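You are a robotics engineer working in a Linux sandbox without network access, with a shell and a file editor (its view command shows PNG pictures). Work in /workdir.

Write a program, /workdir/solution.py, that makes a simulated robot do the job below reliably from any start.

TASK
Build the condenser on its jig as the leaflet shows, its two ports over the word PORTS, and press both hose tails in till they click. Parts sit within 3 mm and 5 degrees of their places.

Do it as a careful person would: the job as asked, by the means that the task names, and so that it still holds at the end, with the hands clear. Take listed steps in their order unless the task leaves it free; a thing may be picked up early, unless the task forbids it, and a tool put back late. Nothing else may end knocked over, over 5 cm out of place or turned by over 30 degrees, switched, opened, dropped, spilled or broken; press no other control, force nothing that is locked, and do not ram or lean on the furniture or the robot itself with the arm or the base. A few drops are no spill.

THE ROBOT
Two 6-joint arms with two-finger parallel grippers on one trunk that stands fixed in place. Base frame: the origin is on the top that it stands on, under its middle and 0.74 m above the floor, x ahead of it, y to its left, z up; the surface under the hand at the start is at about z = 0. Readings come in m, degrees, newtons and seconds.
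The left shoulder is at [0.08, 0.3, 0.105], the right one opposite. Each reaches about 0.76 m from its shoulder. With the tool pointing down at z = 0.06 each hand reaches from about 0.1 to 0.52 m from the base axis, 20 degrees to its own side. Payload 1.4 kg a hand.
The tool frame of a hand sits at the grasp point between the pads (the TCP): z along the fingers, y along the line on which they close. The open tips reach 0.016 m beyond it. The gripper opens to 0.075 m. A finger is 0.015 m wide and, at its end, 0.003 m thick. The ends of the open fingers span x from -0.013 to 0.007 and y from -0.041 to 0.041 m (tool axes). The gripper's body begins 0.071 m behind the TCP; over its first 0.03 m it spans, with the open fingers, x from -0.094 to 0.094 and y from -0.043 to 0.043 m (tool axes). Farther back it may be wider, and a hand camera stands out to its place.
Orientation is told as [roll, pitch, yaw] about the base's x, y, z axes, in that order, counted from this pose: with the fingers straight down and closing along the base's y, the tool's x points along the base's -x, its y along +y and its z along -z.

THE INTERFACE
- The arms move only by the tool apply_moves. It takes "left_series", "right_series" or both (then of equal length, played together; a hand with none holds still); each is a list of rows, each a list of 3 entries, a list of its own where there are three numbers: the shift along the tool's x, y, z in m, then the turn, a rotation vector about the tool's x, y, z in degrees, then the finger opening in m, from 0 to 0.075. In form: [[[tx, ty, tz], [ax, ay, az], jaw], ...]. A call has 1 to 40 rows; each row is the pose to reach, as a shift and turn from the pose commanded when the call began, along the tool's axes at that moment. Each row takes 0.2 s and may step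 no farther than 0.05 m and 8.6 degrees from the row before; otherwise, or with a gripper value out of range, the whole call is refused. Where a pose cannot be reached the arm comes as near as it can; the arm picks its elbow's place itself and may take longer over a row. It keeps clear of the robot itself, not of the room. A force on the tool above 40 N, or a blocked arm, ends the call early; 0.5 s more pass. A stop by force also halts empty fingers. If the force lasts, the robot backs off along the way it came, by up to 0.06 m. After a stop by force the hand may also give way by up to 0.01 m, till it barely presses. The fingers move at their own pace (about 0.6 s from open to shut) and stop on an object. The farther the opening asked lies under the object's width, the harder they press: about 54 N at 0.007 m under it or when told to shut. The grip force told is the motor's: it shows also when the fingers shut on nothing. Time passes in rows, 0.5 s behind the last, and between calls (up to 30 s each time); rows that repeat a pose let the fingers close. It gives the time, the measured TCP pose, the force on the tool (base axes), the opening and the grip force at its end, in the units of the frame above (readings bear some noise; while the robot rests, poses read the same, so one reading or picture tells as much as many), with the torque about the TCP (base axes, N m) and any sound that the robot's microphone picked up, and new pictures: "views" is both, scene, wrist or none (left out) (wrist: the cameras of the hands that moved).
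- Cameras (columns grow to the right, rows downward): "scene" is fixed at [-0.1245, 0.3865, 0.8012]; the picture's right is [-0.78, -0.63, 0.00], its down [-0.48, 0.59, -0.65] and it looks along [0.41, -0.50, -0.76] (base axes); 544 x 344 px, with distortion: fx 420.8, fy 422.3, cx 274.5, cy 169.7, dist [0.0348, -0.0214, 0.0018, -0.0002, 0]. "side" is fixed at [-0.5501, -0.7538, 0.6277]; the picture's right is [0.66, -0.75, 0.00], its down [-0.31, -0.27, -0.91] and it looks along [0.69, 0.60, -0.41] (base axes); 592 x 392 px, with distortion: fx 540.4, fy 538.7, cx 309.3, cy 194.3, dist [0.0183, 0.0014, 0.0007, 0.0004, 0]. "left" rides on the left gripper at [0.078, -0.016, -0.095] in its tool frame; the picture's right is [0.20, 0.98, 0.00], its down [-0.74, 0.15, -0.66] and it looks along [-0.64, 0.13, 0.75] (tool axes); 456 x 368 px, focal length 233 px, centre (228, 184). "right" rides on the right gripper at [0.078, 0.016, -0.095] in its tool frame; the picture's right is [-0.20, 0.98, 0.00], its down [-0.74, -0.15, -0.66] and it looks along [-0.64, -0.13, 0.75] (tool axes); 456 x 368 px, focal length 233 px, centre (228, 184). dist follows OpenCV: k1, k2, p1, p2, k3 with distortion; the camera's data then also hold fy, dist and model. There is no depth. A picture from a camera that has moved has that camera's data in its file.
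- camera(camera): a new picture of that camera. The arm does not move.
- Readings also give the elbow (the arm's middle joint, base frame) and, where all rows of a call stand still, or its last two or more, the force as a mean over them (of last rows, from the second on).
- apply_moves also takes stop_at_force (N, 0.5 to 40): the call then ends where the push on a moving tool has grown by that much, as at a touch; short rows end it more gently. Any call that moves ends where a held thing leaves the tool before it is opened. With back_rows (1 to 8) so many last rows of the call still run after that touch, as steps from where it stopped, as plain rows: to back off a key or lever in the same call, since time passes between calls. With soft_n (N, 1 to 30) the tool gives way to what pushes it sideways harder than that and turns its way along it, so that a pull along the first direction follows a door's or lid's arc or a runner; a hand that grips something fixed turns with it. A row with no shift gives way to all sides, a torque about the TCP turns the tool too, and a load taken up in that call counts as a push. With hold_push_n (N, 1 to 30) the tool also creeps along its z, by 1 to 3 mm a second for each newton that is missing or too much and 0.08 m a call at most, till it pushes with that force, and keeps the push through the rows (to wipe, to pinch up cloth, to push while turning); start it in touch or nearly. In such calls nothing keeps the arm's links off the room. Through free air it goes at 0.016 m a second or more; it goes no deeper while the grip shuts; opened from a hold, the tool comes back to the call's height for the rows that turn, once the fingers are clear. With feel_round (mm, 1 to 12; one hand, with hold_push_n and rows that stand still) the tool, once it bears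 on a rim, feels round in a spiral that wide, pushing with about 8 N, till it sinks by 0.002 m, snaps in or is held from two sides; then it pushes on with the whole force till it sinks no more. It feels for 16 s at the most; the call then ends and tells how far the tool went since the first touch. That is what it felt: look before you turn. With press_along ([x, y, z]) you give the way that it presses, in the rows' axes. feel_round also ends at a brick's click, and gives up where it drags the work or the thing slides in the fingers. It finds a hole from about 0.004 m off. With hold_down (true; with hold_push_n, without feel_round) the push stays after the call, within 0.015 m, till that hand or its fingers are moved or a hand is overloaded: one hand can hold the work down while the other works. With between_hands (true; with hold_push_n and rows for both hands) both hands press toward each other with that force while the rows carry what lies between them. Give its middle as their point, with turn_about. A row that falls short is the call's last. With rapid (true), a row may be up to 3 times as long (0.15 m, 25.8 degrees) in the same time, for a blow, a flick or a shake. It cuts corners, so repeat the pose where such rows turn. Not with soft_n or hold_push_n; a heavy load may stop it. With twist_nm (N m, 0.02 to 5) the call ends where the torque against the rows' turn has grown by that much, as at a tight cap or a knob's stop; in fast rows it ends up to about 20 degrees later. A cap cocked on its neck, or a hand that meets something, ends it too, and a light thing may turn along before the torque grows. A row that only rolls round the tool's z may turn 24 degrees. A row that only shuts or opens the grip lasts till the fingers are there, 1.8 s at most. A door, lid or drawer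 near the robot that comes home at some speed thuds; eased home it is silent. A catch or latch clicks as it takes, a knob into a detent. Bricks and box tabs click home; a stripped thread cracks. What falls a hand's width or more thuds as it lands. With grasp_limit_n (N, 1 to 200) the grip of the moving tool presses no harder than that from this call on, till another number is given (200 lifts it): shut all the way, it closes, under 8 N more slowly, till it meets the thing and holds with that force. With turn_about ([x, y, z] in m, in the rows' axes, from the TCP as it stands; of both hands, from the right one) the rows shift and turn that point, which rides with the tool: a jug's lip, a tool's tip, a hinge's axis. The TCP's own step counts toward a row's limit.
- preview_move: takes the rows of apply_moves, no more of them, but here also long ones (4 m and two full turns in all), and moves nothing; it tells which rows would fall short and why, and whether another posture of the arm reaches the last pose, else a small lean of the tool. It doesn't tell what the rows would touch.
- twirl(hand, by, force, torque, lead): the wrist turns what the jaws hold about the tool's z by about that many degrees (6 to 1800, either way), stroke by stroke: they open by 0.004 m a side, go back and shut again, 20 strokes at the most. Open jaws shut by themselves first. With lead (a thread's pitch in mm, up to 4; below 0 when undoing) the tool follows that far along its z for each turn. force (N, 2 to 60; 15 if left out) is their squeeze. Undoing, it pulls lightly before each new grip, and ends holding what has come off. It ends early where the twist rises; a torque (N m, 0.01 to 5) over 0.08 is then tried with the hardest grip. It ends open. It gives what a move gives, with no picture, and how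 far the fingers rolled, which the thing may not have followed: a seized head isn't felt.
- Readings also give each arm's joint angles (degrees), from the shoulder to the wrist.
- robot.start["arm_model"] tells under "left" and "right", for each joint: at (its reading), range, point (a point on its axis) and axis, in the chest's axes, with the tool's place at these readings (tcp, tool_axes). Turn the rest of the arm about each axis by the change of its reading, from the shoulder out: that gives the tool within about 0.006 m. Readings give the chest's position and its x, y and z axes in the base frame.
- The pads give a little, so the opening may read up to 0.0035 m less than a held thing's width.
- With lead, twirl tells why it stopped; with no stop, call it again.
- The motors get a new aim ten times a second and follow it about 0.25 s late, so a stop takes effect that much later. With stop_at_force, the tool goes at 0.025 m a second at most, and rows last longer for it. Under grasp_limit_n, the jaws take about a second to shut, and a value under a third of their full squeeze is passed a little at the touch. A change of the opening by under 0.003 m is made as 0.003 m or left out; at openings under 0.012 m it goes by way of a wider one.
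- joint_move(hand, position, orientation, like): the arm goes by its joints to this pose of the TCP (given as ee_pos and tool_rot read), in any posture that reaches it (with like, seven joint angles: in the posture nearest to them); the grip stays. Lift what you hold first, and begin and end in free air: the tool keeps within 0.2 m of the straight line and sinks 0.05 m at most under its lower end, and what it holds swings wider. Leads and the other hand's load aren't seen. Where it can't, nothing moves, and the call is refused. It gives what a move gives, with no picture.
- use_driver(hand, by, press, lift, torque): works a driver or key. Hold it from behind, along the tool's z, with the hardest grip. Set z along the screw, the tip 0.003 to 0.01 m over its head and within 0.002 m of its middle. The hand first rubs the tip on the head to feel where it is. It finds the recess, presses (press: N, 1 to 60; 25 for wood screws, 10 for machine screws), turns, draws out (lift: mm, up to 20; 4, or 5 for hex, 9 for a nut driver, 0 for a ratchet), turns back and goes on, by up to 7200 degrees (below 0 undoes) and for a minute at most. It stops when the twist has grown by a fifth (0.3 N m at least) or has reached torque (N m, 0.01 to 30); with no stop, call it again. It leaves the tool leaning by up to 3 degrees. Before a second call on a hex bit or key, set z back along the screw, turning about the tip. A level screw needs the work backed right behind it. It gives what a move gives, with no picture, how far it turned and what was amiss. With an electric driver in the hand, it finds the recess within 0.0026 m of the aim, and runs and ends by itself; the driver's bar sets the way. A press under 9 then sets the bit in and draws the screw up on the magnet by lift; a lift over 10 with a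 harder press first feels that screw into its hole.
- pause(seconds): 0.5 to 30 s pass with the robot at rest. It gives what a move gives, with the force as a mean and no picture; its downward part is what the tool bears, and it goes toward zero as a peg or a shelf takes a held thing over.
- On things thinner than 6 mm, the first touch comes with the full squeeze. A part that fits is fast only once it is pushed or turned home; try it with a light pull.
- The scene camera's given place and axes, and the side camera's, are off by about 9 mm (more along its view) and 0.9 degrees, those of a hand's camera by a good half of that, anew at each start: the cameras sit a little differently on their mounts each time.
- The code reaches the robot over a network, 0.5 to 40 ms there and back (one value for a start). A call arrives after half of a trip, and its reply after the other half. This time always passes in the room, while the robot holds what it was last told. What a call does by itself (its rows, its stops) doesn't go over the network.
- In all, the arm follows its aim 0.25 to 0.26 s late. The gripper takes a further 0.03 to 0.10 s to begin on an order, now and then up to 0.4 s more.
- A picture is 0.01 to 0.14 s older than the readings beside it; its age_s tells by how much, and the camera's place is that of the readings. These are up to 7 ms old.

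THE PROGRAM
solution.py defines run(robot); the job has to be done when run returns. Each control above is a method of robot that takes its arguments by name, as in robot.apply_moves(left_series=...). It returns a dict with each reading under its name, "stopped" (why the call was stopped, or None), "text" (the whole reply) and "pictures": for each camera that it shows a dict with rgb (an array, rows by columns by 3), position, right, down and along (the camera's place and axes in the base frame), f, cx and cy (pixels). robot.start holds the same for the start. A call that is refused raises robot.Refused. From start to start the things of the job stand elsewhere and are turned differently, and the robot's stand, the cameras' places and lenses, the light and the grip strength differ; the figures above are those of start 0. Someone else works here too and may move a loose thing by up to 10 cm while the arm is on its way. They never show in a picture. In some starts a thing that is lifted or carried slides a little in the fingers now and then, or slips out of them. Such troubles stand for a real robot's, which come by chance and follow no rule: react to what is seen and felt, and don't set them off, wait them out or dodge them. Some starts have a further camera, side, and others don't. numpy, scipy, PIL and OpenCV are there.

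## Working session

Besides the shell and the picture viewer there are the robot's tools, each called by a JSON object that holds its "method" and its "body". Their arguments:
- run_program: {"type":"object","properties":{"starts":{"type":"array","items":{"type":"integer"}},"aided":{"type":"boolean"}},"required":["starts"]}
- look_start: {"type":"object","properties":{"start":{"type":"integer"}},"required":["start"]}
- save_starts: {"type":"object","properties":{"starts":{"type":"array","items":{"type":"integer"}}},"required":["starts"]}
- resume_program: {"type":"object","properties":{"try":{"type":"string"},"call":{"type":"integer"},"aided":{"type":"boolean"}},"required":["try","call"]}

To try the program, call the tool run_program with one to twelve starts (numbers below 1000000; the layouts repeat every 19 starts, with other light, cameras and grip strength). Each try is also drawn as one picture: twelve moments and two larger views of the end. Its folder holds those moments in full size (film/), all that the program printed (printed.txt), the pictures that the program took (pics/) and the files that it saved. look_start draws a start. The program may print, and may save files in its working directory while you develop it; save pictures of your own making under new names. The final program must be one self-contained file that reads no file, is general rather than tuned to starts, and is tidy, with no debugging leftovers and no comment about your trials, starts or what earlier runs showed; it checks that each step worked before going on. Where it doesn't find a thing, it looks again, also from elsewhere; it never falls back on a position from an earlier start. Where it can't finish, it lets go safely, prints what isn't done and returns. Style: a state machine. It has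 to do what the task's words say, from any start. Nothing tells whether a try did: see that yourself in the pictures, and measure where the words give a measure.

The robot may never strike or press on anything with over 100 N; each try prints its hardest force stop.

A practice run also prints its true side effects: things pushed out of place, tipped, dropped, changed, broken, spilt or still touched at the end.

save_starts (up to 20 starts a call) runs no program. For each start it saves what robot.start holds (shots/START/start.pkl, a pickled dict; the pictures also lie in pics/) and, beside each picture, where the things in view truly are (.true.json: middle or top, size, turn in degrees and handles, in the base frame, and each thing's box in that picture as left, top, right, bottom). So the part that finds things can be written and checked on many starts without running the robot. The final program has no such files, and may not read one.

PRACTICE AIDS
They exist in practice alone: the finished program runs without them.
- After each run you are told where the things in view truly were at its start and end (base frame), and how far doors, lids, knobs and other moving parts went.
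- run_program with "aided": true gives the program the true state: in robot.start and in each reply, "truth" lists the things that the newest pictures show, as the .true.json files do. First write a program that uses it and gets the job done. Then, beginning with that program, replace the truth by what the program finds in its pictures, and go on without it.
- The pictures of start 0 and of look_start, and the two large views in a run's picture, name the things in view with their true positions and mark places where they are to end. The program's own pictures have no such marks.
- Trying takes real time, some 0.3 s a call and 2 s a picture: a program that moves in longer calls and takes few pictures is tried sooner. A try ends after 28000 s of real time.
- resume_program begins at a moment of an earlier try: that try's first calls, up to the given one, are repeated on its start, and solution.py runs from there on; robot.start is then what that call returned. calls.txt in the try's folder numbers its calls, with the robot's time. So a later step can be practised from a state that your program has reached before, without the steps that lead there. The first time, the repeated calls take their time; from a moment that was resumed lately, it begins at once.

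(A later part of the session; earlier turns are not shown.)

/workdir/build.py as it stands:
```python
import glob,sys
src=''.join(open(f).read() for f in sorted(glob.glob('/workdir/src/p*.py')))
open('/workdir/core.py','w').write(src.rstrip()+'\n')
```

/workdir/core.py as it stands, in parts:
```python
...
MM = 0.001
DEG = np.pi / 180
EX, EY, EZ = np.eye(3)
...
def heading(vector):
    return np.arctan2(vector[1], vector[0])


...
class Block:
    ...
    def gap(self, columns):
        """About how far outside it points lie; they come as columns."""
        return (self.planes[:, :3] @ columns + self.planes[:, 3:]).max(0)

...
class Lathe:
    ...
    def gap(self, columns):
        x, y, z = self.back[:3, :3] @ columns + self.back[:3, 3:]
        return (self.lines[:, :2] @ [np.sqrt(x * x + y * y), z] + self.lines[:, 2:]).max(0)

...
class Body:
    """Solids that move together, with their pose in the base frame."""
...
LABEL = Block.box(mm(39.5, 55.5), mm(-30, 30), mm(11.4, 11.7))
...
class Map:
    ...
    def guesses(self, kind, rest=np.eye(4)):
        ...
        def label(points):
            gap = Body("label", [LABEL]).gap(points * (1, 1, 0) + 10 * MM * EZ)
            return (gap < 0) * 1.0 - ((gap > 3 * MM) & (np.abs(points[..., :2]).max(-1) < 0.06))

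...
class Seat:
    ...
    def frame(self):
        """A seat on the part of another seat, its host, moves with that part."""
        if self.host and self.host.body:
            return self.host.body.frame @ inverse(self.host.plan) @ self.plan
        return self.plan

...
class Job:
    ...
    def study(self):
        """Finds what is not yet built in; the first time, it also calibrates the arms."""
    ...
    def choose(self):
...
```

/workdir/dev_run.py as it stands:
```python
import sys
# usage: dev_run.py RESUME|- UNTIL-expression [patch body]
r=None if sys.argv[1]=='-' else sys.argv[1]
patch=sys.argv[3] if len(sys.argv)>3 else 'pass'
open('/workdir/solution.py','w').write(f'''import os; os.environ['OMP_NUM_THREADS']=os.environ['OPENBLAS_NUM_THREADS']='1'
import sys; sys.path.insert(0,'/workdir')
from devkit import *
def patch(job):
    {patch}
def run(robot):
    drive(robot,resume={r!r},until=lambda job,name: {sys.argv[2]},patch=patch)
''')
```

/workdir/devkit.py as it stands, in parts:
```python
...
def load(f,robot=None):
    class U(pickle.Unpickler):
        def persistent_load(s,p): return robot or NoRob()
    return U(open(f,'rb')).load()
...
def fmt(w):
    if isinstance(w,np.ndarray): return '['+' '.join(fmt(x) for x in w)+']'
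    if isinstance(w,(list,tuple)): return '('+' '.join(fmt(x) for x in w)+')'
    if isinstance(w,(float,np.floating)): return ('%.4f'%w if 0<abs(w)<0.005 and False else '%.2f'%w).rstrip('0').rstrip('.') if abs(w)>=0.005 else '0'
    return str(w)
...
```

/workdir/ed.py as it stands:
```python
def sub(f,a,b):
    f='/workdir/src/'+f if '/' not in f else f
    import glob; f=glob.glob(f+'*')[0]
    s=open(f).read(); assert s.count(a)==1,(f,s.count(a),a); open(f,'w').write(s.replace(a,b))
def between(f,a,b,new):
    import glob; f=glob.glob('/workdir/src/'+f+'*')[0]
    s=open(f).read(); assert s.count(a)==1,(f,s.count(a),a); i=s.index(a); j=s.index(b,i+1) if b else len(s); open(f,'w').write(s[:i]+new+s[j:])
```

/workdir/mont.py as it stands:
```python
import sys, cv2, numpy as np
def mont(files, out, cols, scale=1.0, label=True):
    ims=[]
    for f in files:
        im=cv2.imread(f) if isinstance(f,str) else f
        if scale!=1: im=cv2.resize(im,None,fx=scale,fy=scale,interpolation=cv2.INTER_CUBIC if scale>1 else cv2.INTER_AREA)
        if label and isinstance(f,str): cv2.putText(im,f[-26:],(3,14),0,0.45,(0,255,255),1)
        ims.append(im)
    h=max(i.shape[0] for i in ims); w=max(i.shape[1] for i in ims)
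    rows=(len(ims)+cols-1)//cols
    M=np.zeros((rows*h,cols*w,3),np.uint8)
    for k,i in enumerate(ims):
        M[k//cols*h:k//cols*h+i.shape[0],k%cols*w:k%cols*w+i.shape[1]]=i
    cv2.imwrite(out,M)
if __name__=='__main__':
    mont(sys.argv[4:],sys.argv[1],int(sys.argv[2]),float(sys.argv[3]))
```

View /workdir/runs/026_start0/film.png

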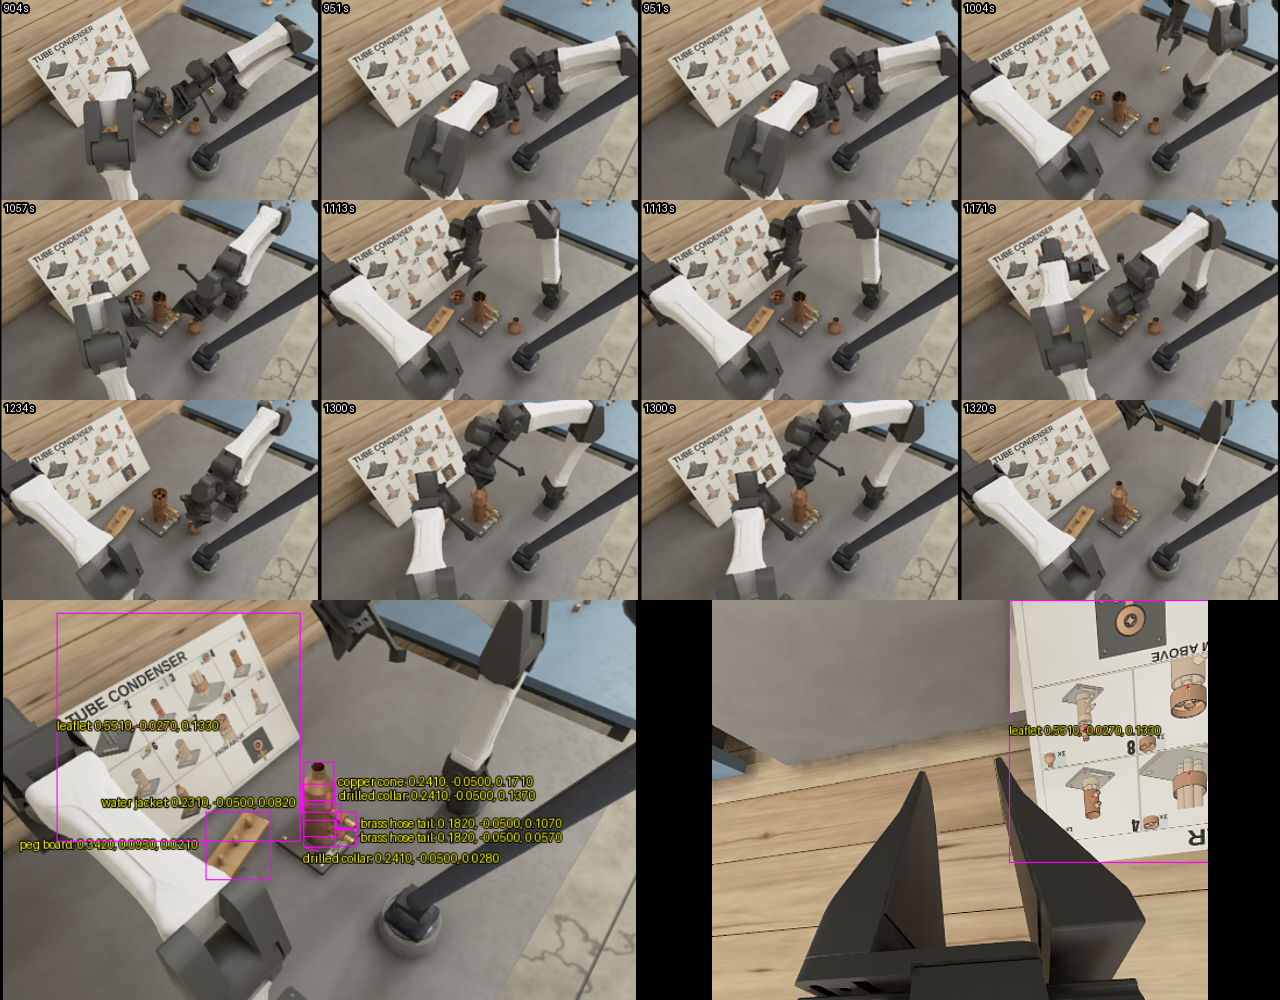

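```bash
cd /workdir && grep -v "route 1 " runs/026_start0/log.txt | cut -c1-170
```

```text
> straighten 487 0
  held ([0.5 156] [0.48 75]) (0.45 0.41 0 0.76 0.48 0.44 0.45) [-0.06 -0.03 0 0.09 -0.09 0.06] [0.81 0.79 0.28 0.25 0.39 3]
  miss [-0.25 -0.79 0.53 1.34 -0.46 0]
  aside 1
  held ([0.5 156] [0.46 80]) (0.44 0.47 0 0.76 0.55 0.41 0.44) [0.06 0.01 -0.1 0.06 -0.04 0] [0.71 1.13 0.22 0.25 0.4 2.39]
  miss [-0.15 -0.83 0.61 1.46 -0.46 0]
  aside 0.12
> release 492 15
  withdraw [0 -1 0] 56 25
> verify 494 22
  seated [0.4 248] [0.81 -0.74 0.52 -1 0.04 2.51]
> choose 498 31
the upper hose tail right (7 -120) 1.9 False
> reach 498 33
  seen [0.53 134] [-1.6 2.02 2.88 0 0.03 0.05]
  seen [0.53 178] [1.12 0.01 0.9 -0.1 -0.07 -0.08]
> take 509 58
  width 20.8
> put_down 511 63
  held ([0.49 155]) () [-0.38 -0.49 0.7 0.03 -0.11 0.02] [0.71 1.13 0.22 0.25 0.4 2.39]
  put down [0.25 -0.39 0.01] (1 1 1)
  route 0.8 3
  withdraw [0 0 1] 48 25
> choose 519 97
the upper hose tail right (7 65) 1.4 True
> reach 519 99
  route 0.8 3
  seen [0.56 85] [-0.35 4.72 -0.2 0.01 0 -0.33]
  seen [0.59 113] [0.67 -0.06 0.08 0.04 -0.01 0.53]
  seen [0.54 197] [0.29 -1.02 1.57 0.17 -0.01 -0.33]
> take 529 124
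  width 20.5
> bring 531 129
  held ([0.46 168]) () [-0.61 -0.4 1.44 0.04 1.05 -0.04] [0.71 1.13 0.22 0.25 0.4 2.39]
  place 0.5 fall 0
  route 0.55 4
> insert 536 165
  held ([0.45 166] [0.4 109]) (0.44 0.4 0 0.55 0.45 0.46 0.5 0.17) [-0.68 -0.16 0.56 -0.71 0.93 -0.14] [0.45 1.01 0.43 0.26 -0.05 4.25]
  miss [5.09 -0.35 32.22 1.94 -0.58 0]
  held ([0.46 165] [0.4 110]) (0.43 0.34 0 0.52 0.43 0.47 0.53 0.19) [0.08 -0.02 -0.16 -0.19 0.56 -0.01] [0.29 0.96 0.39 0.36 -0.08 4.46]
  miss [-0.5 0.24 19.23 0.66 0.78 0]
  held ([0.46 165] [0.43 108]) (0.44 0.31 0.19 0.4 0.44 0.46 0.49 0.17) [0.21 0.04 -0.26 -0.12 -0.91 -0.08] [0.43 0.91 0.33 0.39 -0.1 4.42]
  miss [-1.14 -0.37 14.06 -0.37 -0.66 0]
  held ([0.47 169] [0.4 110]) (0.44 0.34 0 0.46 0.44 0.45 0.49 0.18) [-0.01 -0.01 -0.01 -0.11 0.45 -0.09] [0.39 0.82 0.37 0.35 -0.13 4.32]
  miss [-0.43 -0.46 15.35 0.3 0.31 0]
  stir 4.3 0.98 -> [-0.34 -0.66 5.15 -0.07 -0.43 0] [-0.9 -0.2 0.1]
> press 555 216
  stir 0 1 -> [0 -0.22 2.07 -0.49 -0.36 0] [-0.9 -1.6 1]
  push 6 [-4.8 -1.4 -0.3] [-2.48 -0.3 -3.5 4.7 0.29 0] False
  push 9 [-7.1 -0.1 -0.2] [-2.84 0.02 -3.96 4.95 0.55 0] False
  push 12 [-10.1 -1.5 1] [-2.95 0 -4.26 5.01 0.63 0] False
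  push 15 [-12.8 -1.6 1.4] [-3.17 0.13 -4.62 5.12 0.72 0] False
  push 18 [-14 -0.1 0.3] [-3.23 0.87 -5.2 5.44 0.83 0] False
  push 21 [-18 -1.2 0.8] [-3.67 1.16 -5.91 5.65 1.01 0] False
  push 24 [-21 -1.8 2.4] [-4.58 1.4 -7.13 5.8 1.43 0] True
> straighten 564 256
  held ([0.42 123] [0.37 70]) (0.44 0.49 0.54 0.55 0.51 0.5 0.32 0.13) [0.29 -0.01 -0.18 0.02 -2.3 -0.13] [0.38 0.76 0.55 0.37 0.9 1.01]
  miss [-2.2 0.78 -1.16 0.3 -0.4 0]
  aside 1.29
  held ([0.4 121] [0.34 88]) (0.44 0.45 0.47 0.53 0.44 0.5 0.35 0.1) [0.01 -0.04 -0.11 0.05 -0.43 -0.14] [0.12 0.72 0.69 0.17 1.15 -0.42]
  miss [-1.91 0.76 -0.92 -0.21 -0.58 0]
  aside -0.11
> release 569 271
  withdraw [-0.58 -0.58 0.58] 40 25
> verify 571 278
  seated [0.51 183] [-0.61 -0.37 0.2 -0.44 -0.49 0.7]
> choose 573 281
the upper collar right (20 -26) 3.5 True
> reach 573 282
  seen [0.48 374] [-1.33 0.98 2.66 -0.18 -0.16 1.41]
  seen [0.44 451] [0.34 -0.08 -0.17 -0.13 -0.29 -0.1]
  seen [0.4 605] [-0.37 0.39 -0.51 -0.26 0.3 0.54]
> take 583 309
  width 57.3
> bring 585 315
  held ([0.49 612]) () [-1.12 -0.45 0.6 0.1 -1.41 0.11] 
  place 1.5 fall 0
  route 0.8 4
> insert 589 341
  held ([0.44 605] [0.32 74]) (0.43 0.31 0.3 0.27 0.25 0 0.45 0.37 0.22) [-0.69 -0.05 0.48 -0.5 -0.19 -0.51] 
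  miss [3.68 -2.94 35.93 -0.8 -1.04 -0.22]
  held ([0.44 599] [0.34 75]) (0.46 0.23 0.3 0.28 0.3 0 0.44 0.12 0.22) [-0.16 0.02 0.11 -0.15 -0.15 0.26] 
  miss [1.49 -0.29 28.71 0 -0.18 0.13]
  stir 19 1 -> [1.2 1.25 15.75 0.15 -0.03 -0.02] [-0.3 -0.7 -1.2]
  held ([0.42 598] [0.44 153]) (0.44 0.26 0.26 0.21 0.24 0 0.52 0.06 0.29) [0.01 -0.14 0.01 0.3 -0.01 -0.23] 
  miss [0.33 0.99 16.15 0.21 -0.01 0.34]
  stir 7 0.98 -> [-0.57 -1.88 8.87 -0.36 0.01 0.03] [0.6 1 0]
  held ([0.44 595] [0.49 159]) (0.45 0.28 0.28 0.31 0.27 0 0.48 0.02 0.41) [1.6 -0.24 -0.28 0.23 2.24 -0.12] 
  miss [-2.31 -0.44 11.69 0.42 2.18 0.04]
  held ([0.42 598] [0.51 138]) (0.44 0.38 0.4 0.31 0.37 0 0.26 0.01 0.13) [0.33 0.7 -0.57 0.22 -0.21 0.49] 
  miss [0.83 1.77 11.34 -0.53 0.1 -0.17]
  held ([0.43 599] [0.47 166]) (0.45 0.27 0.37 0.31 0.35 0 0.38 0 0.47) [0.19 -0.1 -0.02 -0.07 0.1 0.3] 
  miss [-1.25 -0.55 8.11 0.49 0.08 -0.61]
  held ([0.42 607] [0.46 167]) (0.47 0.31 0.33 0.29 0.2 0 0.17 0 0.39) [-0.08 0.06 -0.2 0.09 -0.08 0.41] 
  miss [0.13 -0.62 10.91 -0.12 -0.29 -0.71]
  stir 0 0.98 -> [-1.49 -0.07 2.45 -0.21 0.47 0.07] [0.9 1.1 0.5]
  stir -1 1 -> [-1.65 -0.61 2.13 -0.2 0.47 0.15] [0.6 -0.3 1.5]
  held ([0.46 473] [0.44 167]) (0.44 0.36 0.38 0.36 0.3 0 0.45 0 0.4) [-0.29 -0.15 0.35 -0.1 -0.17 -0.13] 
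  miss [-1.09 -0.84 1.71 0 0.29 0.24]
  stir -1 1 -> [-1.3 -0.79 2.02 -0.31 0.51 0.33] [1.4 0.8 1.7]
> release 629 481
  withdraw [0 0 1] 48 22.5
> verify 631 486
  seated [0.49 529] [1.35 1.13 -0.18 -0.02 0.38 -1.57]
> choose 635 494
the cone right (64 30) 0.4 True
> reach 635 494
  seen [0.57 107] [1.32 0.3 1.31 0.11 0.08 -0.01]
  seen [0.6 163] [0.51 0.23 0.86 0.21 0.1 -0.06]
  seen [0.6 217] [-0.63 0.23 0.48 0.01 -0.06 -0.01]
> take 648 525
  width 24
> bring 650 529
  held ([0.57 200]) () [0.48 -0.74 -0.25 0.1 0.44 -0.05] 
  place 0 fall 0
  route 0.8 3
> insert 653 540
  held ([0.51 202] [0.36 99]) (0.38 0.48 0.5 0 0 0.44 0.21 0 0 0.36) [0.59 0.08 -0.14 0.19 1.11 -0.14] 
  miss [5.62 1.33 29.5 0.85 -1.11 0]
  held ([0.53 199] [0.27 97]) (0.37 0.18 0 0 0 0.5 0.25 0 0 0.31) [0.12 0.02 0.02 -0.04 0.35 0.03] 
  miss [0.68 0.85 21.24 0.37 -0.35 0]
  held ([0.54 198] [0.31 98]) (0.36 0 0 0 0 0.46 0.14 0 0 0.47) [-0.05 0.03 0.03 -0.1 0.02 0.06] 
  miss [0.4 0.99 15.22 0.26 -0.4 0]
  held ([0.53 205] [0.28 98]) (0.38 0.14 0 0 0 0.44 0.23 0 0 0.32) [-0.02 -0.03 -0.03 0.13 -0.36 -0.08] 
  miss [-1.26 -0.47 18.35 -0.29 0.56 0]
  held ([0.52 198] [0.34 98]) (0.38 0 0 0 0 0.45 0.18 0 0 0.5) [-0.37 0.11 0.2 -0.17 -0.18 0.11] 
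  miss [1.11 1.53 15.34 0.3 0.01 0]
  held ([0.53 198] [0.37 98]) (0.38 0 0 0 0 0.42 0.18 0 0.01 0.49) [-0.08 0.07 0.15 -0.07 0.08 0.04] 
  miss [0.55 2.47 15.07 0.4 -0.41 0]
  stir 7 0.98 -> [-2.01 -1.1 14.07 -0.89 0.7 0] [0.2 0.8 3.1]
  held ([0.55 198] [0.29 98]) (0.38 0.2 0 0 0 0.45 0.25 0 0 0.31) [0.56 -0.22 -0.33 0.24 0.41 -0.15] 
  miss [-0.91 -0.24 19.51 0.23 -0.03 0]
  stir 7 2.47 -> [0.43 0.25 7.32 -0.11 0.04 0] [0.1 1 0.2]
  stir -1 1 -> [0.86 -0.06 2.41 -0.24 0.04 0] [0.5 -0.8 3.5]
  stir -1 1 -> [0.77 0.14 2.43 -0.54 0.3 0] [-0.3 -1 2.1]
  held ([0.5 143] [0.3 57]) (0.36 0 0 0 0 0.42 0.2 0 0.02 0.46) [0.66 -0.24 -0.6 0.18 0.5 -0.11] 
  miss [1 1.36 2.04 0.05 0.11 0]
  stir -1 1 -> [0.43 1.4 2.13 -0.05 -0.04 0] [-0.8 -0.1 3.4]
> release 692 679
  withdraw [0 0 1] 40 24.8
> verify 694 687
  seated [0.39 226] [0.02 0.32 -0.35 0.12 -0.54 0]
> choose 697 693
> finish 697 693
```

```bash
cd /workdir && python3 build.py && python3 dev_run.py - "False" && cat solution.py
```

```text
import os; os.environ['OMP_NUM_THREADS']=os.environ['OPENBLAS_NUM_THREADS']='1'
import sys; sys.path.insert(0,'/workdir')
from devkit import *
def patch(job):
    pass
def run(robot):
    drive(robot,resume=None,until=lambda job,name: False,patch=patch)
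```

{"method": "run_program", "body": {"starts": [1,2,3,4,5,6,7,8,9]}}

```text
start 1: the program ran to its end; ended at 712 s after 278 calls; force stops 0; side effects: none; picture: runs/027_start1/film.png
truly, at the start (base frame, m): vapour tube middle [0.294, 0.161, 0.076], turned -98.0 degrees; vapour tube middle [0.288, 0.114, 0.076], turned -98.0 degrees; vapour tube middle [0.281, 0.066, 0.076], turned -98.0 degrees; vapour tube middle [0.274, 0.019, 0.076], turned -98.0 degrees; drilled collar middle [0.476, 0.252, 0.016], turned -44.0 degrees; drilled collar middle [0.472, 0.142, 0.016], turned -154.0 degrees; water jacket middle [0.446, -0.202, 0.053], turned -90.0 degrees; copper cone middle [0.342, -0.245, 0.033], turned -156.0 degrees; brass hose tail middle [0.245, -0.168, 0.01], turned 29.0 degrees; brass hose tail middle [0.17, -0.34, 0.01], turned -21.0 degrees; peg board middle [0.284, 0.09, 0.021], turned -98.0 degrees; leaflet middle [0.642, -0.052, 0.133], turned -86.0 degrees
truly, at the end (base frame, m): vapour tube middle [0.294, 0.161, 0.076], turned -98.0 degrees; vapour tube middle [0.288, 0.114, 0.076], turned -98.0 degrees; vapour tube middle [0.281, 0.066, 0.076], turned -98.0 degrees; vapour tube middle [0.274, 0.019, 0.076], turned -98.0 degrees; drilled collar middle [0.476, 0.252, 0.016], turned -44.0 degrees; drilled collar middle [0.472, 0.142, 0.016], turned -154.0 degrees; water jacket middle [0.446, -0.202, 0.053], turned -90.0 degrees; copper cone middle [0.342, -0.245, 0.033], turned -156.0 degrees; brass hose tail middle [0.245, -0.168, 0.01], turned 29.0 degrees; brass hose tail middle [0.17, -0.34, 0.01], turned -21.0 degrees; peg board middle [0.284, 0.09, 0.021], turned -98.0 degrees; leaflet middle [0.642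, -0.052, 0.133], turned -86.0 degrees
/workdir/core.py:1213: RuntimeWarning: invalid value encountered in divide
  weights = (signs > 0) / np.sum(signs > 0) - (signs < 0) / np.sum(signs < 0)
calls 278 seated 0 wall 740

start 2: the program ran to its end; ended at 774 s after 302 calls; force stops 0; side effects: none; picture: runs/027_start2/film.png
truly, at the start (base frame, m): vapour tube middle [0.37, 0.259, 0.076], turned -75.0 degrees; vapour tube middle [0.382, 0.213, 0.076], turned -75.0 degrees; vapour tube middle [0.395, 0.166, 0.076], turned -75.0 degrees; vapour tube middle [0.407, 0.12, 0.076], turned -75.0 degrees; drilled collar middle [0.211, 0.226, 0.016], turned -50.0 degrees; drilled collar middle [0.249, 0.025, 0.016], turned -39.0 degrees; water jacket middle [0.361, -0.25, 0.053], turned -82.0 degrees; copper cone middle [0.182, -0.237, 0.033], turned -19.0 degrees; brass hose tail middle [0.267, -0.215, 0.01], turned 17.0 degrees; brass hose tail middle [0.344, -0.326, 0.01], turned 9.0 degrees; peg board middle [0.388, 0.19, 0.021], turned -75.0 degrees; leaflet middle [0.608, -0.094, 0.133], turned -104.0 degrees
truly, at the end (base frame, m): vapour tube middle [0.37, 0.259, 0.076], turned -75.0 degrees; vapour tube middle [0.382, 0.213, 0.076], turned -75.0 degrees; vapour tube middle [0.395, 0.166, 0.076], turned -75.0 degrees; vapour tube middle [0.407, 0.12, 0.076], turned -75.0 degrees; drilled collar middle [0.211, 0.226, 0.016], turned -50.0 degrees; drilled collar middle [0.249, 0.025, 0.016], turned -39.0 degrees; water jacket middle [0.361, -0.25, 0.053], turned -82.0 degrees; copper cone middle [0.182, -0.237, 0.033], turned -19.0 degrees; brass hose tail middle [0.267, -0.215, 0.01], turned 17.0 degrees; brass hose tail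 middle [0.344, -0.326, 0.01], turned 9.0 degrees; peg board middle [0.388, 0.19, 0.021], turned -75.0 degrees; leaflet middle [0.608, -0.094, 0.133], turned -104.0 degrees
/workdir/core.py:1213: RuntimeWarning: invalid value encountered in divide
  weights = (signs > 0) / np.sum(signs > 0) - (signs < 0) / np.sum(signs < 0)
calls 302 seated 0 wall 821

start 3: the program ran to its end; ended at 713 s after 288 calls; force stops 0; side effects: none; picture: runs/027_start3/film.png
truly, at the start (base frame, m): vapour tube middle [0.426, 0.138, 0.076], turned -73.0 degrees; vapour tube middle [0.441, 0.092, 0.076], turned -73.0 degrees; vapour tube middle [0.455, 0.046, 0.076], turned -73.0 degrees; vapour tube middle [0.469, 0.001, 0.076], turned -73.0 degrees; drilled collar middle [0.181, -0.091, 0.016], turned -143.0 degrees; drilled collar middle [0.327, 0.176, 0.016], turned 79.0 degrees; water jacket middle [0.412, -0.306, 0.053], turned -28.0 degrees; copper cone middle [0.579, -0.504, 0.033], turned 34.0 degrees; brass hose tail middle [0.227, -0.202, 0.01], turned 31.0 degrees; brass hose tail middle [0.317, -0.411, 0.01], turned 12.0 degrees; peg board middle [0.448, 0.069, 0.021], turned -73.0 degrees; leaflet middle [0.649, -0.173, 0.133], turned -85.0 degrees
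truly, at the end (base frame, m): vapour tube middle [0.426, 0.138, 0.076], turned -73.0 degrees; vapour tube middle [0.441, 0.092, 0.076], turned -73.0 degrees; vapour tube middle [0.455, 0.046, 0.076], turned -73.0 degrees; vapour tube middle [0.469, 0.001, 0.076], turned -73.0 degrees; drilled collar middle [0.181, -0.091, 0.016], turned -143.0 degrees; drilled collar middle [0.327, 0.176, 0.016], turned 79.0 degrees; water jacket middle [0.412, -0.306, 0.053], turned -28.0 degrees; copper cone middle [0.579, -0.504, 0.033], turned 34.0 degrees; brass hose tail middle [0.227, -0.202, 0.01], turned 31.0 degrees; brass hose tail middle [0.317, -0.411, 0.01], turned 12.0 degrees; peg board middle [0.448, 0.069, 0.021], turned -73.0 degrees; leaflet middle [0.649, -0.173, 0.133], turned -85.0 degrees
/workdir/core.py:1213: RuntimeWarning: invalid value encountered in divide
  weights = (signs > 0) / np.sum(signs > 0) - (signs < 0) / np.sum(signs < 0)
calls 288 seated 0 wall 753

start 4: the program ran to its end; ended at 726 s after 289 calls; force stops 0; side effects: none; picture: runs/027_start4/film.png
truly, at the start (base frame, m): vapour tube middle [0.399, 0.256, 0.076], turned -78.0 degrees; vapour tube middle [0.409, 0.209, 0.076], turned -78.0 degrees; vapour tube middle [0.418, 0.162, 0.076], turned -78.0 degrees; vapour tube middle [0.428, 0.115, 0.076], turned -78.0 degrees; drilled collar middle [0.142, -0.192, 0.016], turned 42.0 degrees; drilled collar middle [0.456, -0.001, 0.016], turned 42.0 degrees; water jacket middle [0.411, -0.234, 0.053], turned -66.0 degrees; copper cone middle [0.32, -0.449, 0.033], turned 140.0 degrees; brass hose tail middle [0.262, -0.242, 0.01], turned -8.0 degrees; brass hose tail middle [0.179, -0.347, 0.01],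 turned -1.0 degrees; peg board middle [0.414, 0.186, 0.021], turned -78.0 degrees; leaflet middle [0.647, -0.196, 0.133], turned -88.0 degrees
truly, at the end (base frame, m): vapour tube middle [0.399, 0.256, 0.076], turned -78.0 degrees; vapour tube middle [0.409, 0.209, 0.076], turned -78.0 degrees; vapour tube middle [0.418, 0.162, 0.076], turned -78.0 degrees; vapour tube middle [0.428, 0.115, 0.076], turned -78.0 degrees; drilled collar middle [0.142, -0.192, 0.016], turned 42.0 degrees; drilled collar middle [0.456, -0.001, 0.016], turned 42.0 degrees; water jacket middle [0.411, -0.234, 0.053], turned -66.0 degrees; copper cone middle [0.32, -0.449, 0.033], turned 140.0 degrees; brass hose tail middle [0.262, -0.242, 0.01], turned -8.0 degrees; brass hose tail middle [0.179, -0.347, 0.01], turned -1.0 degrees; peg board middle [0.414, 0.186, 0.021], turned -78.0 degrees; leaflet middle [0.647, -0.196, 0.133], turned -88.0 degrees
/workdir/core.py:1213: RuntimeWarning: invalid value encountered in divide
  weights = (signs > 0) / np.sum(signs > 0) - (signs < 0) / np.sum(signs < 0)
calls 289 seated 0 wall 756

start 5: the program ran to its end; ended at 691 s after 269 calls; force stops 0; side effects: none; picture: runs/027_start5/film.png
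truly, at the start (base frame, m): vapour tube middle [0.413, 0.195, 0.076], turned -68.0 degrees; vapour tube middle [0.43, 0.151, 0.076], turned -68.0 degrees; vapour tube middle [0.448, 0.106, 0.076], turned -68.0 degrees; vapour tube middle [0.466, 0.061, 0.076], turned -68.0 degrees; drilled collar middle [0.165, 0.037, 0.016], turned 76.0 degrees; drilled collar middle [0.274, 0.157, 0.016], turned 137.0 degrees; water jacket middle [0.381, -0.29, 0.053], turned -50.0 degrees; copper cone middle [0.181, -0.066, 0.033], turned 44.0 degrees; brass hose tail middle [0.255, -0.21, 0.01], turned 24.0 degrees; brass hose tail middle [0.264, -0.277, 0.01], turned 10.0 degrees; peg board middle [0.439, 0.128, 0.021], turned -68.0 degrees; leaflet middle [0.637, -0.105, 0.133], turned -85.0 degrees
truly, at the end (base frame, m): vapour tube middle [0.413, 0.195, 0.076], turned -68.0 degrees; vapour tube middle [0.43, 0.151, 0.076], turned -68.0 degrees; vapour tube middle [0.448, 0.106, 0.076], turned -68.0 degrees; vapour tube middle [0.466, 0.061, 0.076], turned -68.0 degrees; drilled collar middle [0.165, 0.037, 0.016], turned 76.0 degrees; drilled collar middle [0.274, 0.157, 0.016], turned 137.0 degrees; water jacket middle [0.381, -0.29, 0.053], turned -50.0 degrees; copper cone middle [0.181, -0.066, 0.033], turned 44.0 degrees; brass hose tail middle [0.255, -0.21, 0.01], turned 24.0 degrees; brass hose tail middle [0.264, -0.277, 0.01], turned 10.0 degrees; peg board middle [0.439, 0.128, 0.021], turned -68.0 degrees; leaflet middle [0.637, -0.105, 0.133], turned -85.0 degrees
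/workdir/core.py:1213: RuntimeWarning: invalid value encountered in divide
  weights = (signs > 0) / np.sum(signs > 0) - (signs < 0) / np.sum(signs < 0)
calls 269 seated 0 wall 731

start 6: the program ran to its end; ended at 727 s after 286 calls; force stops 0; side effects: none; picture: runs/027_start6/film.png
truly, at the start (base frame, m): vapour tube middle [0.494, 0.166, 0.076], turned -119.0 degrees; vapour tube middle [0.471, 0.124, 0.076], turned -119.0 degrees; vapour tube middle [0.448, 0.083, 0.076], turned -119.0 degrees; vapour tube middle [0.424, 0.041, 0.076], turned -119.0 degrees; drilled collar middle [0.309, -0.01, 0.016], turned 31.0 degrees; drilled collar middle [0.216, 0.187, 0.016], turned 76.0 degrees; water jacket middle [0.348, -0.32, 0.053], turned -39.0 degrees; copper cone middle [0.231, -0.232, 0.033], turned 99.0 degrees; brass hose tail middle [0.231, -0.31, 0.01], turned 40.0 degrees; brass hose tail middle [0.254, -0.404, 0.01], turned -10.0 degrees; peg board middle [0.459, 0.103, 0.021], turned -119.0 degrees; leaflet middle [0.652, -0.165, 0.133], turned -89.0 degrees
truly, at the end (base frame, m): vapour tube middle [0.494, 0.166, 0.076], turned -119.0 degrees; vapour tube middle [0.471, 0.124, 0.076], turned -119.0 degrees; vapour tube middle [0.448, 0.083, 0.076], turned -119.0 degrees; vapour tube middle [0.424, 0.041, 0.076], turned -119.0 degrees; drilled collar middle [0.309, -0.01, 0.016], turned 31.0 degrees; drilled collar middle [0.216, 0.187, 0.016], turned 76.0 degrees; water jacket middle [0.348, -0.32, 0.053], turned -39.0 degrees; copper cone middle [0.231, -0.232, 0.033], turned 99.0 degrees; brass hose tail middle [0.231, -0.31, 0.01], turned 40.0 degrees; brass hose tail middle [0.254, -0.404, 0.01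], turned -10.0 degrees; peg board middle [0.459, 0.103, 0.021], turned -119.0 degrees; leaflet middle [0.652, -0.165, 0.133], turned -89.0 degrees
/workdir/core.py:1213: RuntimeWarning: invalid value encountered in divide
  weights = (signs > 0) / np.sum(signs > 0) - (signs < 0) / np.sum(signs < 0)
calls 286 seated 0 wall 763

start 7: the program ran to its end; ended at 746 s after 286 calls; force stops 0; side effects: none; picture: runs/027_start7/film.png
truly, at the start (base frame, m): vapour tube middle [0.462, 0.196, 0.076], turned -89.0 degrees; vapour tube middle [0.462, 0.148, 0.076], turned -89.0 degrees; vapour tube middle [0.463, 0.1, 0.076], turned -89.0 degrees; vapour tube middle [0.464, 0.052, 0.076], turned -89.0 degrees; drilled collar middle [0.455, 0.289, 0.016], turned -161.0 degrees; drilled collar middle [0.245, 0.15, 0.016], turned 115.0 degrees; water jacket middle [0.432, -0.305, 0.053], turned -45.0 degrees; copper cone middle [0.167, -0.072, 0.033], turned 63.0 degrees; brass hose tail middle [0.191, -0.194, 0.01], turned 5.0 degrees; brass hose tail middle [0.151, -0.245, 0.01], turned -4.0 degrees; peg board middle [0.463, 0.124, 0.021], turned -89.0 degrees; leaflet middle [0.633, -0.237, 0.133], turned -91.0 degrees
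truly, at the end (base frame, m): vapour tube middle [0.462, 0.196, 0.076], turned -89.0 degrees; vapour tube middle [0.462, 0.148, 0.076], turned -89.0 degrees; vapour tube middle [0.463, 0.1, 0.076], turned -89.0 degrees; vapour tube middle [0.464, 0.052, 0.076], turned -89.0 degrees; drilled collar middle [0.455, 0.289, 0.016], turned -161.0 degrees; drilled collar middle [0.245, 0.15, 0.016], turned 115.0 degrees; water jacket middle [0.432, -0.305, 0.053], turned -45.0 degrees; copper cone middle [0.167, -0.072, 0.033], turned 63.0 degrees; brass hose tail middle [0.191, -0.194, 0.01], turned 5.0 degrees; brass hose tail middle [0.151, -0.245, 0.01], turned -4.0 degrees; leaflet middle [0.633, -0.237, 0.133], turned -91.0 degrees; peg board middle [0.463, 0.124, 0.021], turned -89.0 degrees
/workdir/core.py:1213: RuntimeWarning: invalid value encountered in divide
  weights = (signs > 0) / np.sum(signs > 0) - (signs < 0) / np.sum(signs < 0)
calls 286 seated 0 wall 790

start 8: the program ran to its end; ended at 791 s after 315 calls; force stops 0; side effects: none; picture: runs/027_start8/film.png
truly, at the start (base frame, m): vapour tube middle [0.321, 0.214, 0.076], turned -54.0 degrees; vapour tube middle [0.349, 0.175, 0.076], turned -54.0 degrees; vapour tube middle [0.378, 0.136, 0.076], turned -54.0 degrees; vapour tube middle [0.406, 0.098, 0.076], turned -54.0 degrees; drilled collar middle [0.206, -0.091, 0.016], turned -35.0 degrees; drilled collar middle [0.458, 0.003, 0.016], turned 167.0 degrees; water jacket middle [0.366, -0.284, 0.053], turned -44.0 degrees; copper cone middle [0.468, -0.143, 0.033], turned -61.0 degrees; brass hose tail middle [0.243, -0.228, 0.01], turned 21.0 degrees; brass hose tail middle [0.21, -0.351, 0.01], turned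 26.0 degrees; peg board middle [0.364, 0.156, 0.021], turned -54.0 degrees; leaflet middle [0.647, -0.149, 0.133], turned -88.0 degrees
truly, at the end (base frame, m): vapour tube middle [0.321, 0.214, 0.076], turned -54.0 degrees; vapour tube middle [0.349, 0.175, 0.076], turned -54.0 degrees; vapour tube middle [0.378, 0.136, 0.076], turned -54.0 degrees; vapour tube middle [0.406, 0.098, 0.076], turned -54.0 degrees; drilled collar middle [0.206, -0.091, 0.016], turned -35.0 degrees; drilled collar middle [0.458, 0.003, 0.016], turned 167.0 degrees; water jacket middle [0.366, -0.284, 0.053], turned -44.0 degrees; copper cone middle [0.468, -0.143, 0.033], turned -61.0 degrees; brass hose tail middle [0.243, -0.228, 0.01], turned 21.0 degrees; brass hose tail middle [0.21, -0.351, 0.01], turned 26.0 degrees; peg board middle [0.364, 0.156, 0.021], turned -54.0 degrees; leaflet middle [0.647, -0.149, 0.133], turned -88.0 degrees
/workdir/core.py:1213: RuntimeWarning: invalid value encountered in divide
  weights = (signs > 0) / np.sum(signs > 0) - (signs < 0) / np.sum(signs < 0)
calls 315 seated 0 wall 856

start 9: the program ran to its end; ended at 752 s after 299 calls; force stops 0; side effects: none; picture: runs/027_start9/film.png
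truly, at the start (base frame, m): vapour tube middle [0.45, 0.204, 0.076], turned -94.0 degrees; vapour tube middle [0.447, 0.156, 0.076], turned -94.0 degrees; vapour tube middle [0.444, 0.108, 0.076], turned -94.0 degrees; vapour tube middle [0.441, 0.06, 0.076], turned -94.0 degrees; drilled collar middle [0.089, 0.102, 0.016], turned -50.0 degrees; drilled collar middle [0.216, 0.089, 0.016], turned -36.0 degrees; water jacket middle [0.352, -0.283, 0.053], turned -42.0 degrees; copper cone middle [0.432, -0.401, 0.033], turned 174.0 degrees; brass hose tail middle [0.262, -0.248, 0.01], turned 17.0 degrees; brass hose tail middle [0.264, -0.375, 0.01], turned -1.0 degrees; peg board middle [0.445, 0.132, 0.021], turned -94.0 degrees; leaflet middle [0.618, 0.023, 0.133], turned -97.0 degrees
truly, at the end (base frame, m): vapour tube middle [0.45, 0.204, 0.076], turned -94.0 degrees; vapour tube middle [0.447, 0.156, 0.076], turned -94.0 degrees; vapour tube middle [0.444, 0.108, 0.076], turned -94.0 degrees; vapour tube middle [0.441, 0.06, 0.076], turned -94.0 degrees; drilled collar middle [0.089, 0.102, 0.016], turned -50.0 degrees; drilled collar middle [0.216, 0.089, 0.016], turned -36.0 degrees; water jacket middle [0.352, -0.283, 0.053], turned -42.0 degrees; copper cone middle [0.432, -0.401, 0.033], turned 174.0 degrees; brass hose tail middle [0.262, -0.248, 0.01], turned 17.0 degrees; brass hose tail middle [0.264, -0.375, 0.01], turned -1.0 degrees; peg board middle [0.445, 0.132, 0.021], turned -94.0 degrees; leaflet middle [0.618, 0.023, 0.133], turned -97.0 degrees
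/workdir/core.py:1213: RuntimeWarning: invalid value encountered in divide
  weights = (signs > 0) / np.sum(signs > 0) - (signs < 0) / np.sum(signs < 0)
calls 299 seated 0 wall 758
```

```bash
cd /workdir && cut -c1-200 runs/027_start1/log.txt | grep -v "route" | head -30
```

```text
> wake 0 0
> survey 4 3
> study 66 123
pegs (0.47 0.44 0.42 0.47)
found (leaflet board peg peg peg peg tube tube tube tube jacket cone collar collar tail tail)
** trouble: the jig or the leaflet is not found
> recover 66 203
  withdraw [-0.71 -0.71 0] 0 25
  withdraw [-0.71 -0.71 0] 0 25
> survey 66 205
> study 101 281
pegs (0.5 0.45 0.43 0.47)
found (leaflet board peg peg peg peg tube tube tube tube jacket cone collar collar tail tail)
** trouble: the jig or the leaflet is not found
> recover 101 293
  withdraw [-0.71 -0.71 0] 0 25
  withdraw [-0.71 -0.71 0] 0 25
> survey 101 294
> study 140 368
pegs (0.5 0.43 0.4 0.42)
found (leaflet board peg peg peg peg tube tube tube tube jacket cone collar collar tail tail)
** trouble: the jig or the leaflet is not found
> recover 140 381
  withdraw [-0.71 -0.71 0] 0 25
  withdraw [-0.71 -0.71 0] 0 25
> survey 140 381
> study 182 469
pegs (0.5 0.41 0.39 0.43)
found (leaflet board peg peg peg peg tube tube tube tube jacket cone collar collar tail tail)
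** trouble: the jig or the leaflet is not found
```

```bash
cd /workdir && python3 - <<'E'
from ed import *
sub('p7','gap = Body("label", [LABEL]).gap(points * (1, 1, 0) + 10 * MM * EZ)','gap = Body("label", [LABEL]).gap(points * (1, 1, 0) + LABEL.ball[0][2] * EZ)')
E
python3 build.py && cat > t30.py <<'E'
import os; os.environ['OMP_NUM_THREADS']=os.environ['OPENBLAS_NUM_THREADS']='1'
from devkit import *
core.note=lambda *w: print(*[fmt(x) for x in w])
import sys
for f in sys.argv[1:]:
    job,name,n=load(f)
    t=time.time(); s=job.study(); print(time.time()-t); 
    print(job.jig.place, heading(job.jig.frame[:3,0])/DEG)
    s=job.choose(); print(time.time()-t)
E
(python3 t30.py runs/027_start1/st/0066_study.pkl > /tmp/a1 &  python3 t30.py runs/027_start2/st/*66_study.pkl > /tmp/a2; wait); cat /tmp/a1 /tmp/a2; ls runs/027_start2/st
```

```text
pegs (0.47 0.44 0.42 0.47)
found (leaflet board peg peg peg peg tube tube tube tube jacket cone collar collar tail tail jig)
found ((board 0.66) (tube 0.54) (tube 0.53) (tube 0.51) (tube 0.55) (jacket 0.54) (cone 0.65) (collar 0.49) (collar 0.49) (tail 0.48) (tail 0.4) (jig 0.44))
19.76923155784607
[ 0.34 -0.1   0.  ] -178.9317327077059
a tube right (110 25) 0.4 True
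21.055211067199707
0000_wake.pkl
0004_survey.pkl
0065_recover.pkl
0065_study.pkl
0065_survey.pkl
0113_recover.pkl
0113_study.pkl
0113_survey.pkl
0162_recover.pkl
0162_study.pkl
0162_survey.pkl
0206_recover.pkl
0206_study.pkl
0206_survey.pkl
0254_recover.pkl
0254_study.pkl
0254_survey.pkl
0302_study.pklTraceback (most recent call last):
  File "/workdir/t30.py", line 6, in <module>
    job,name,n=load(f)
               ~~~~^^^
  File "/workdir/devkit.py", line 23, in load
    return U(open(f,'rb')).load()
             ~~~~^^^^^^^^
FileNotFoundError: [Errno 2] No such file or directory: 'runs/027_start2/st/*66_study.pkl'
```

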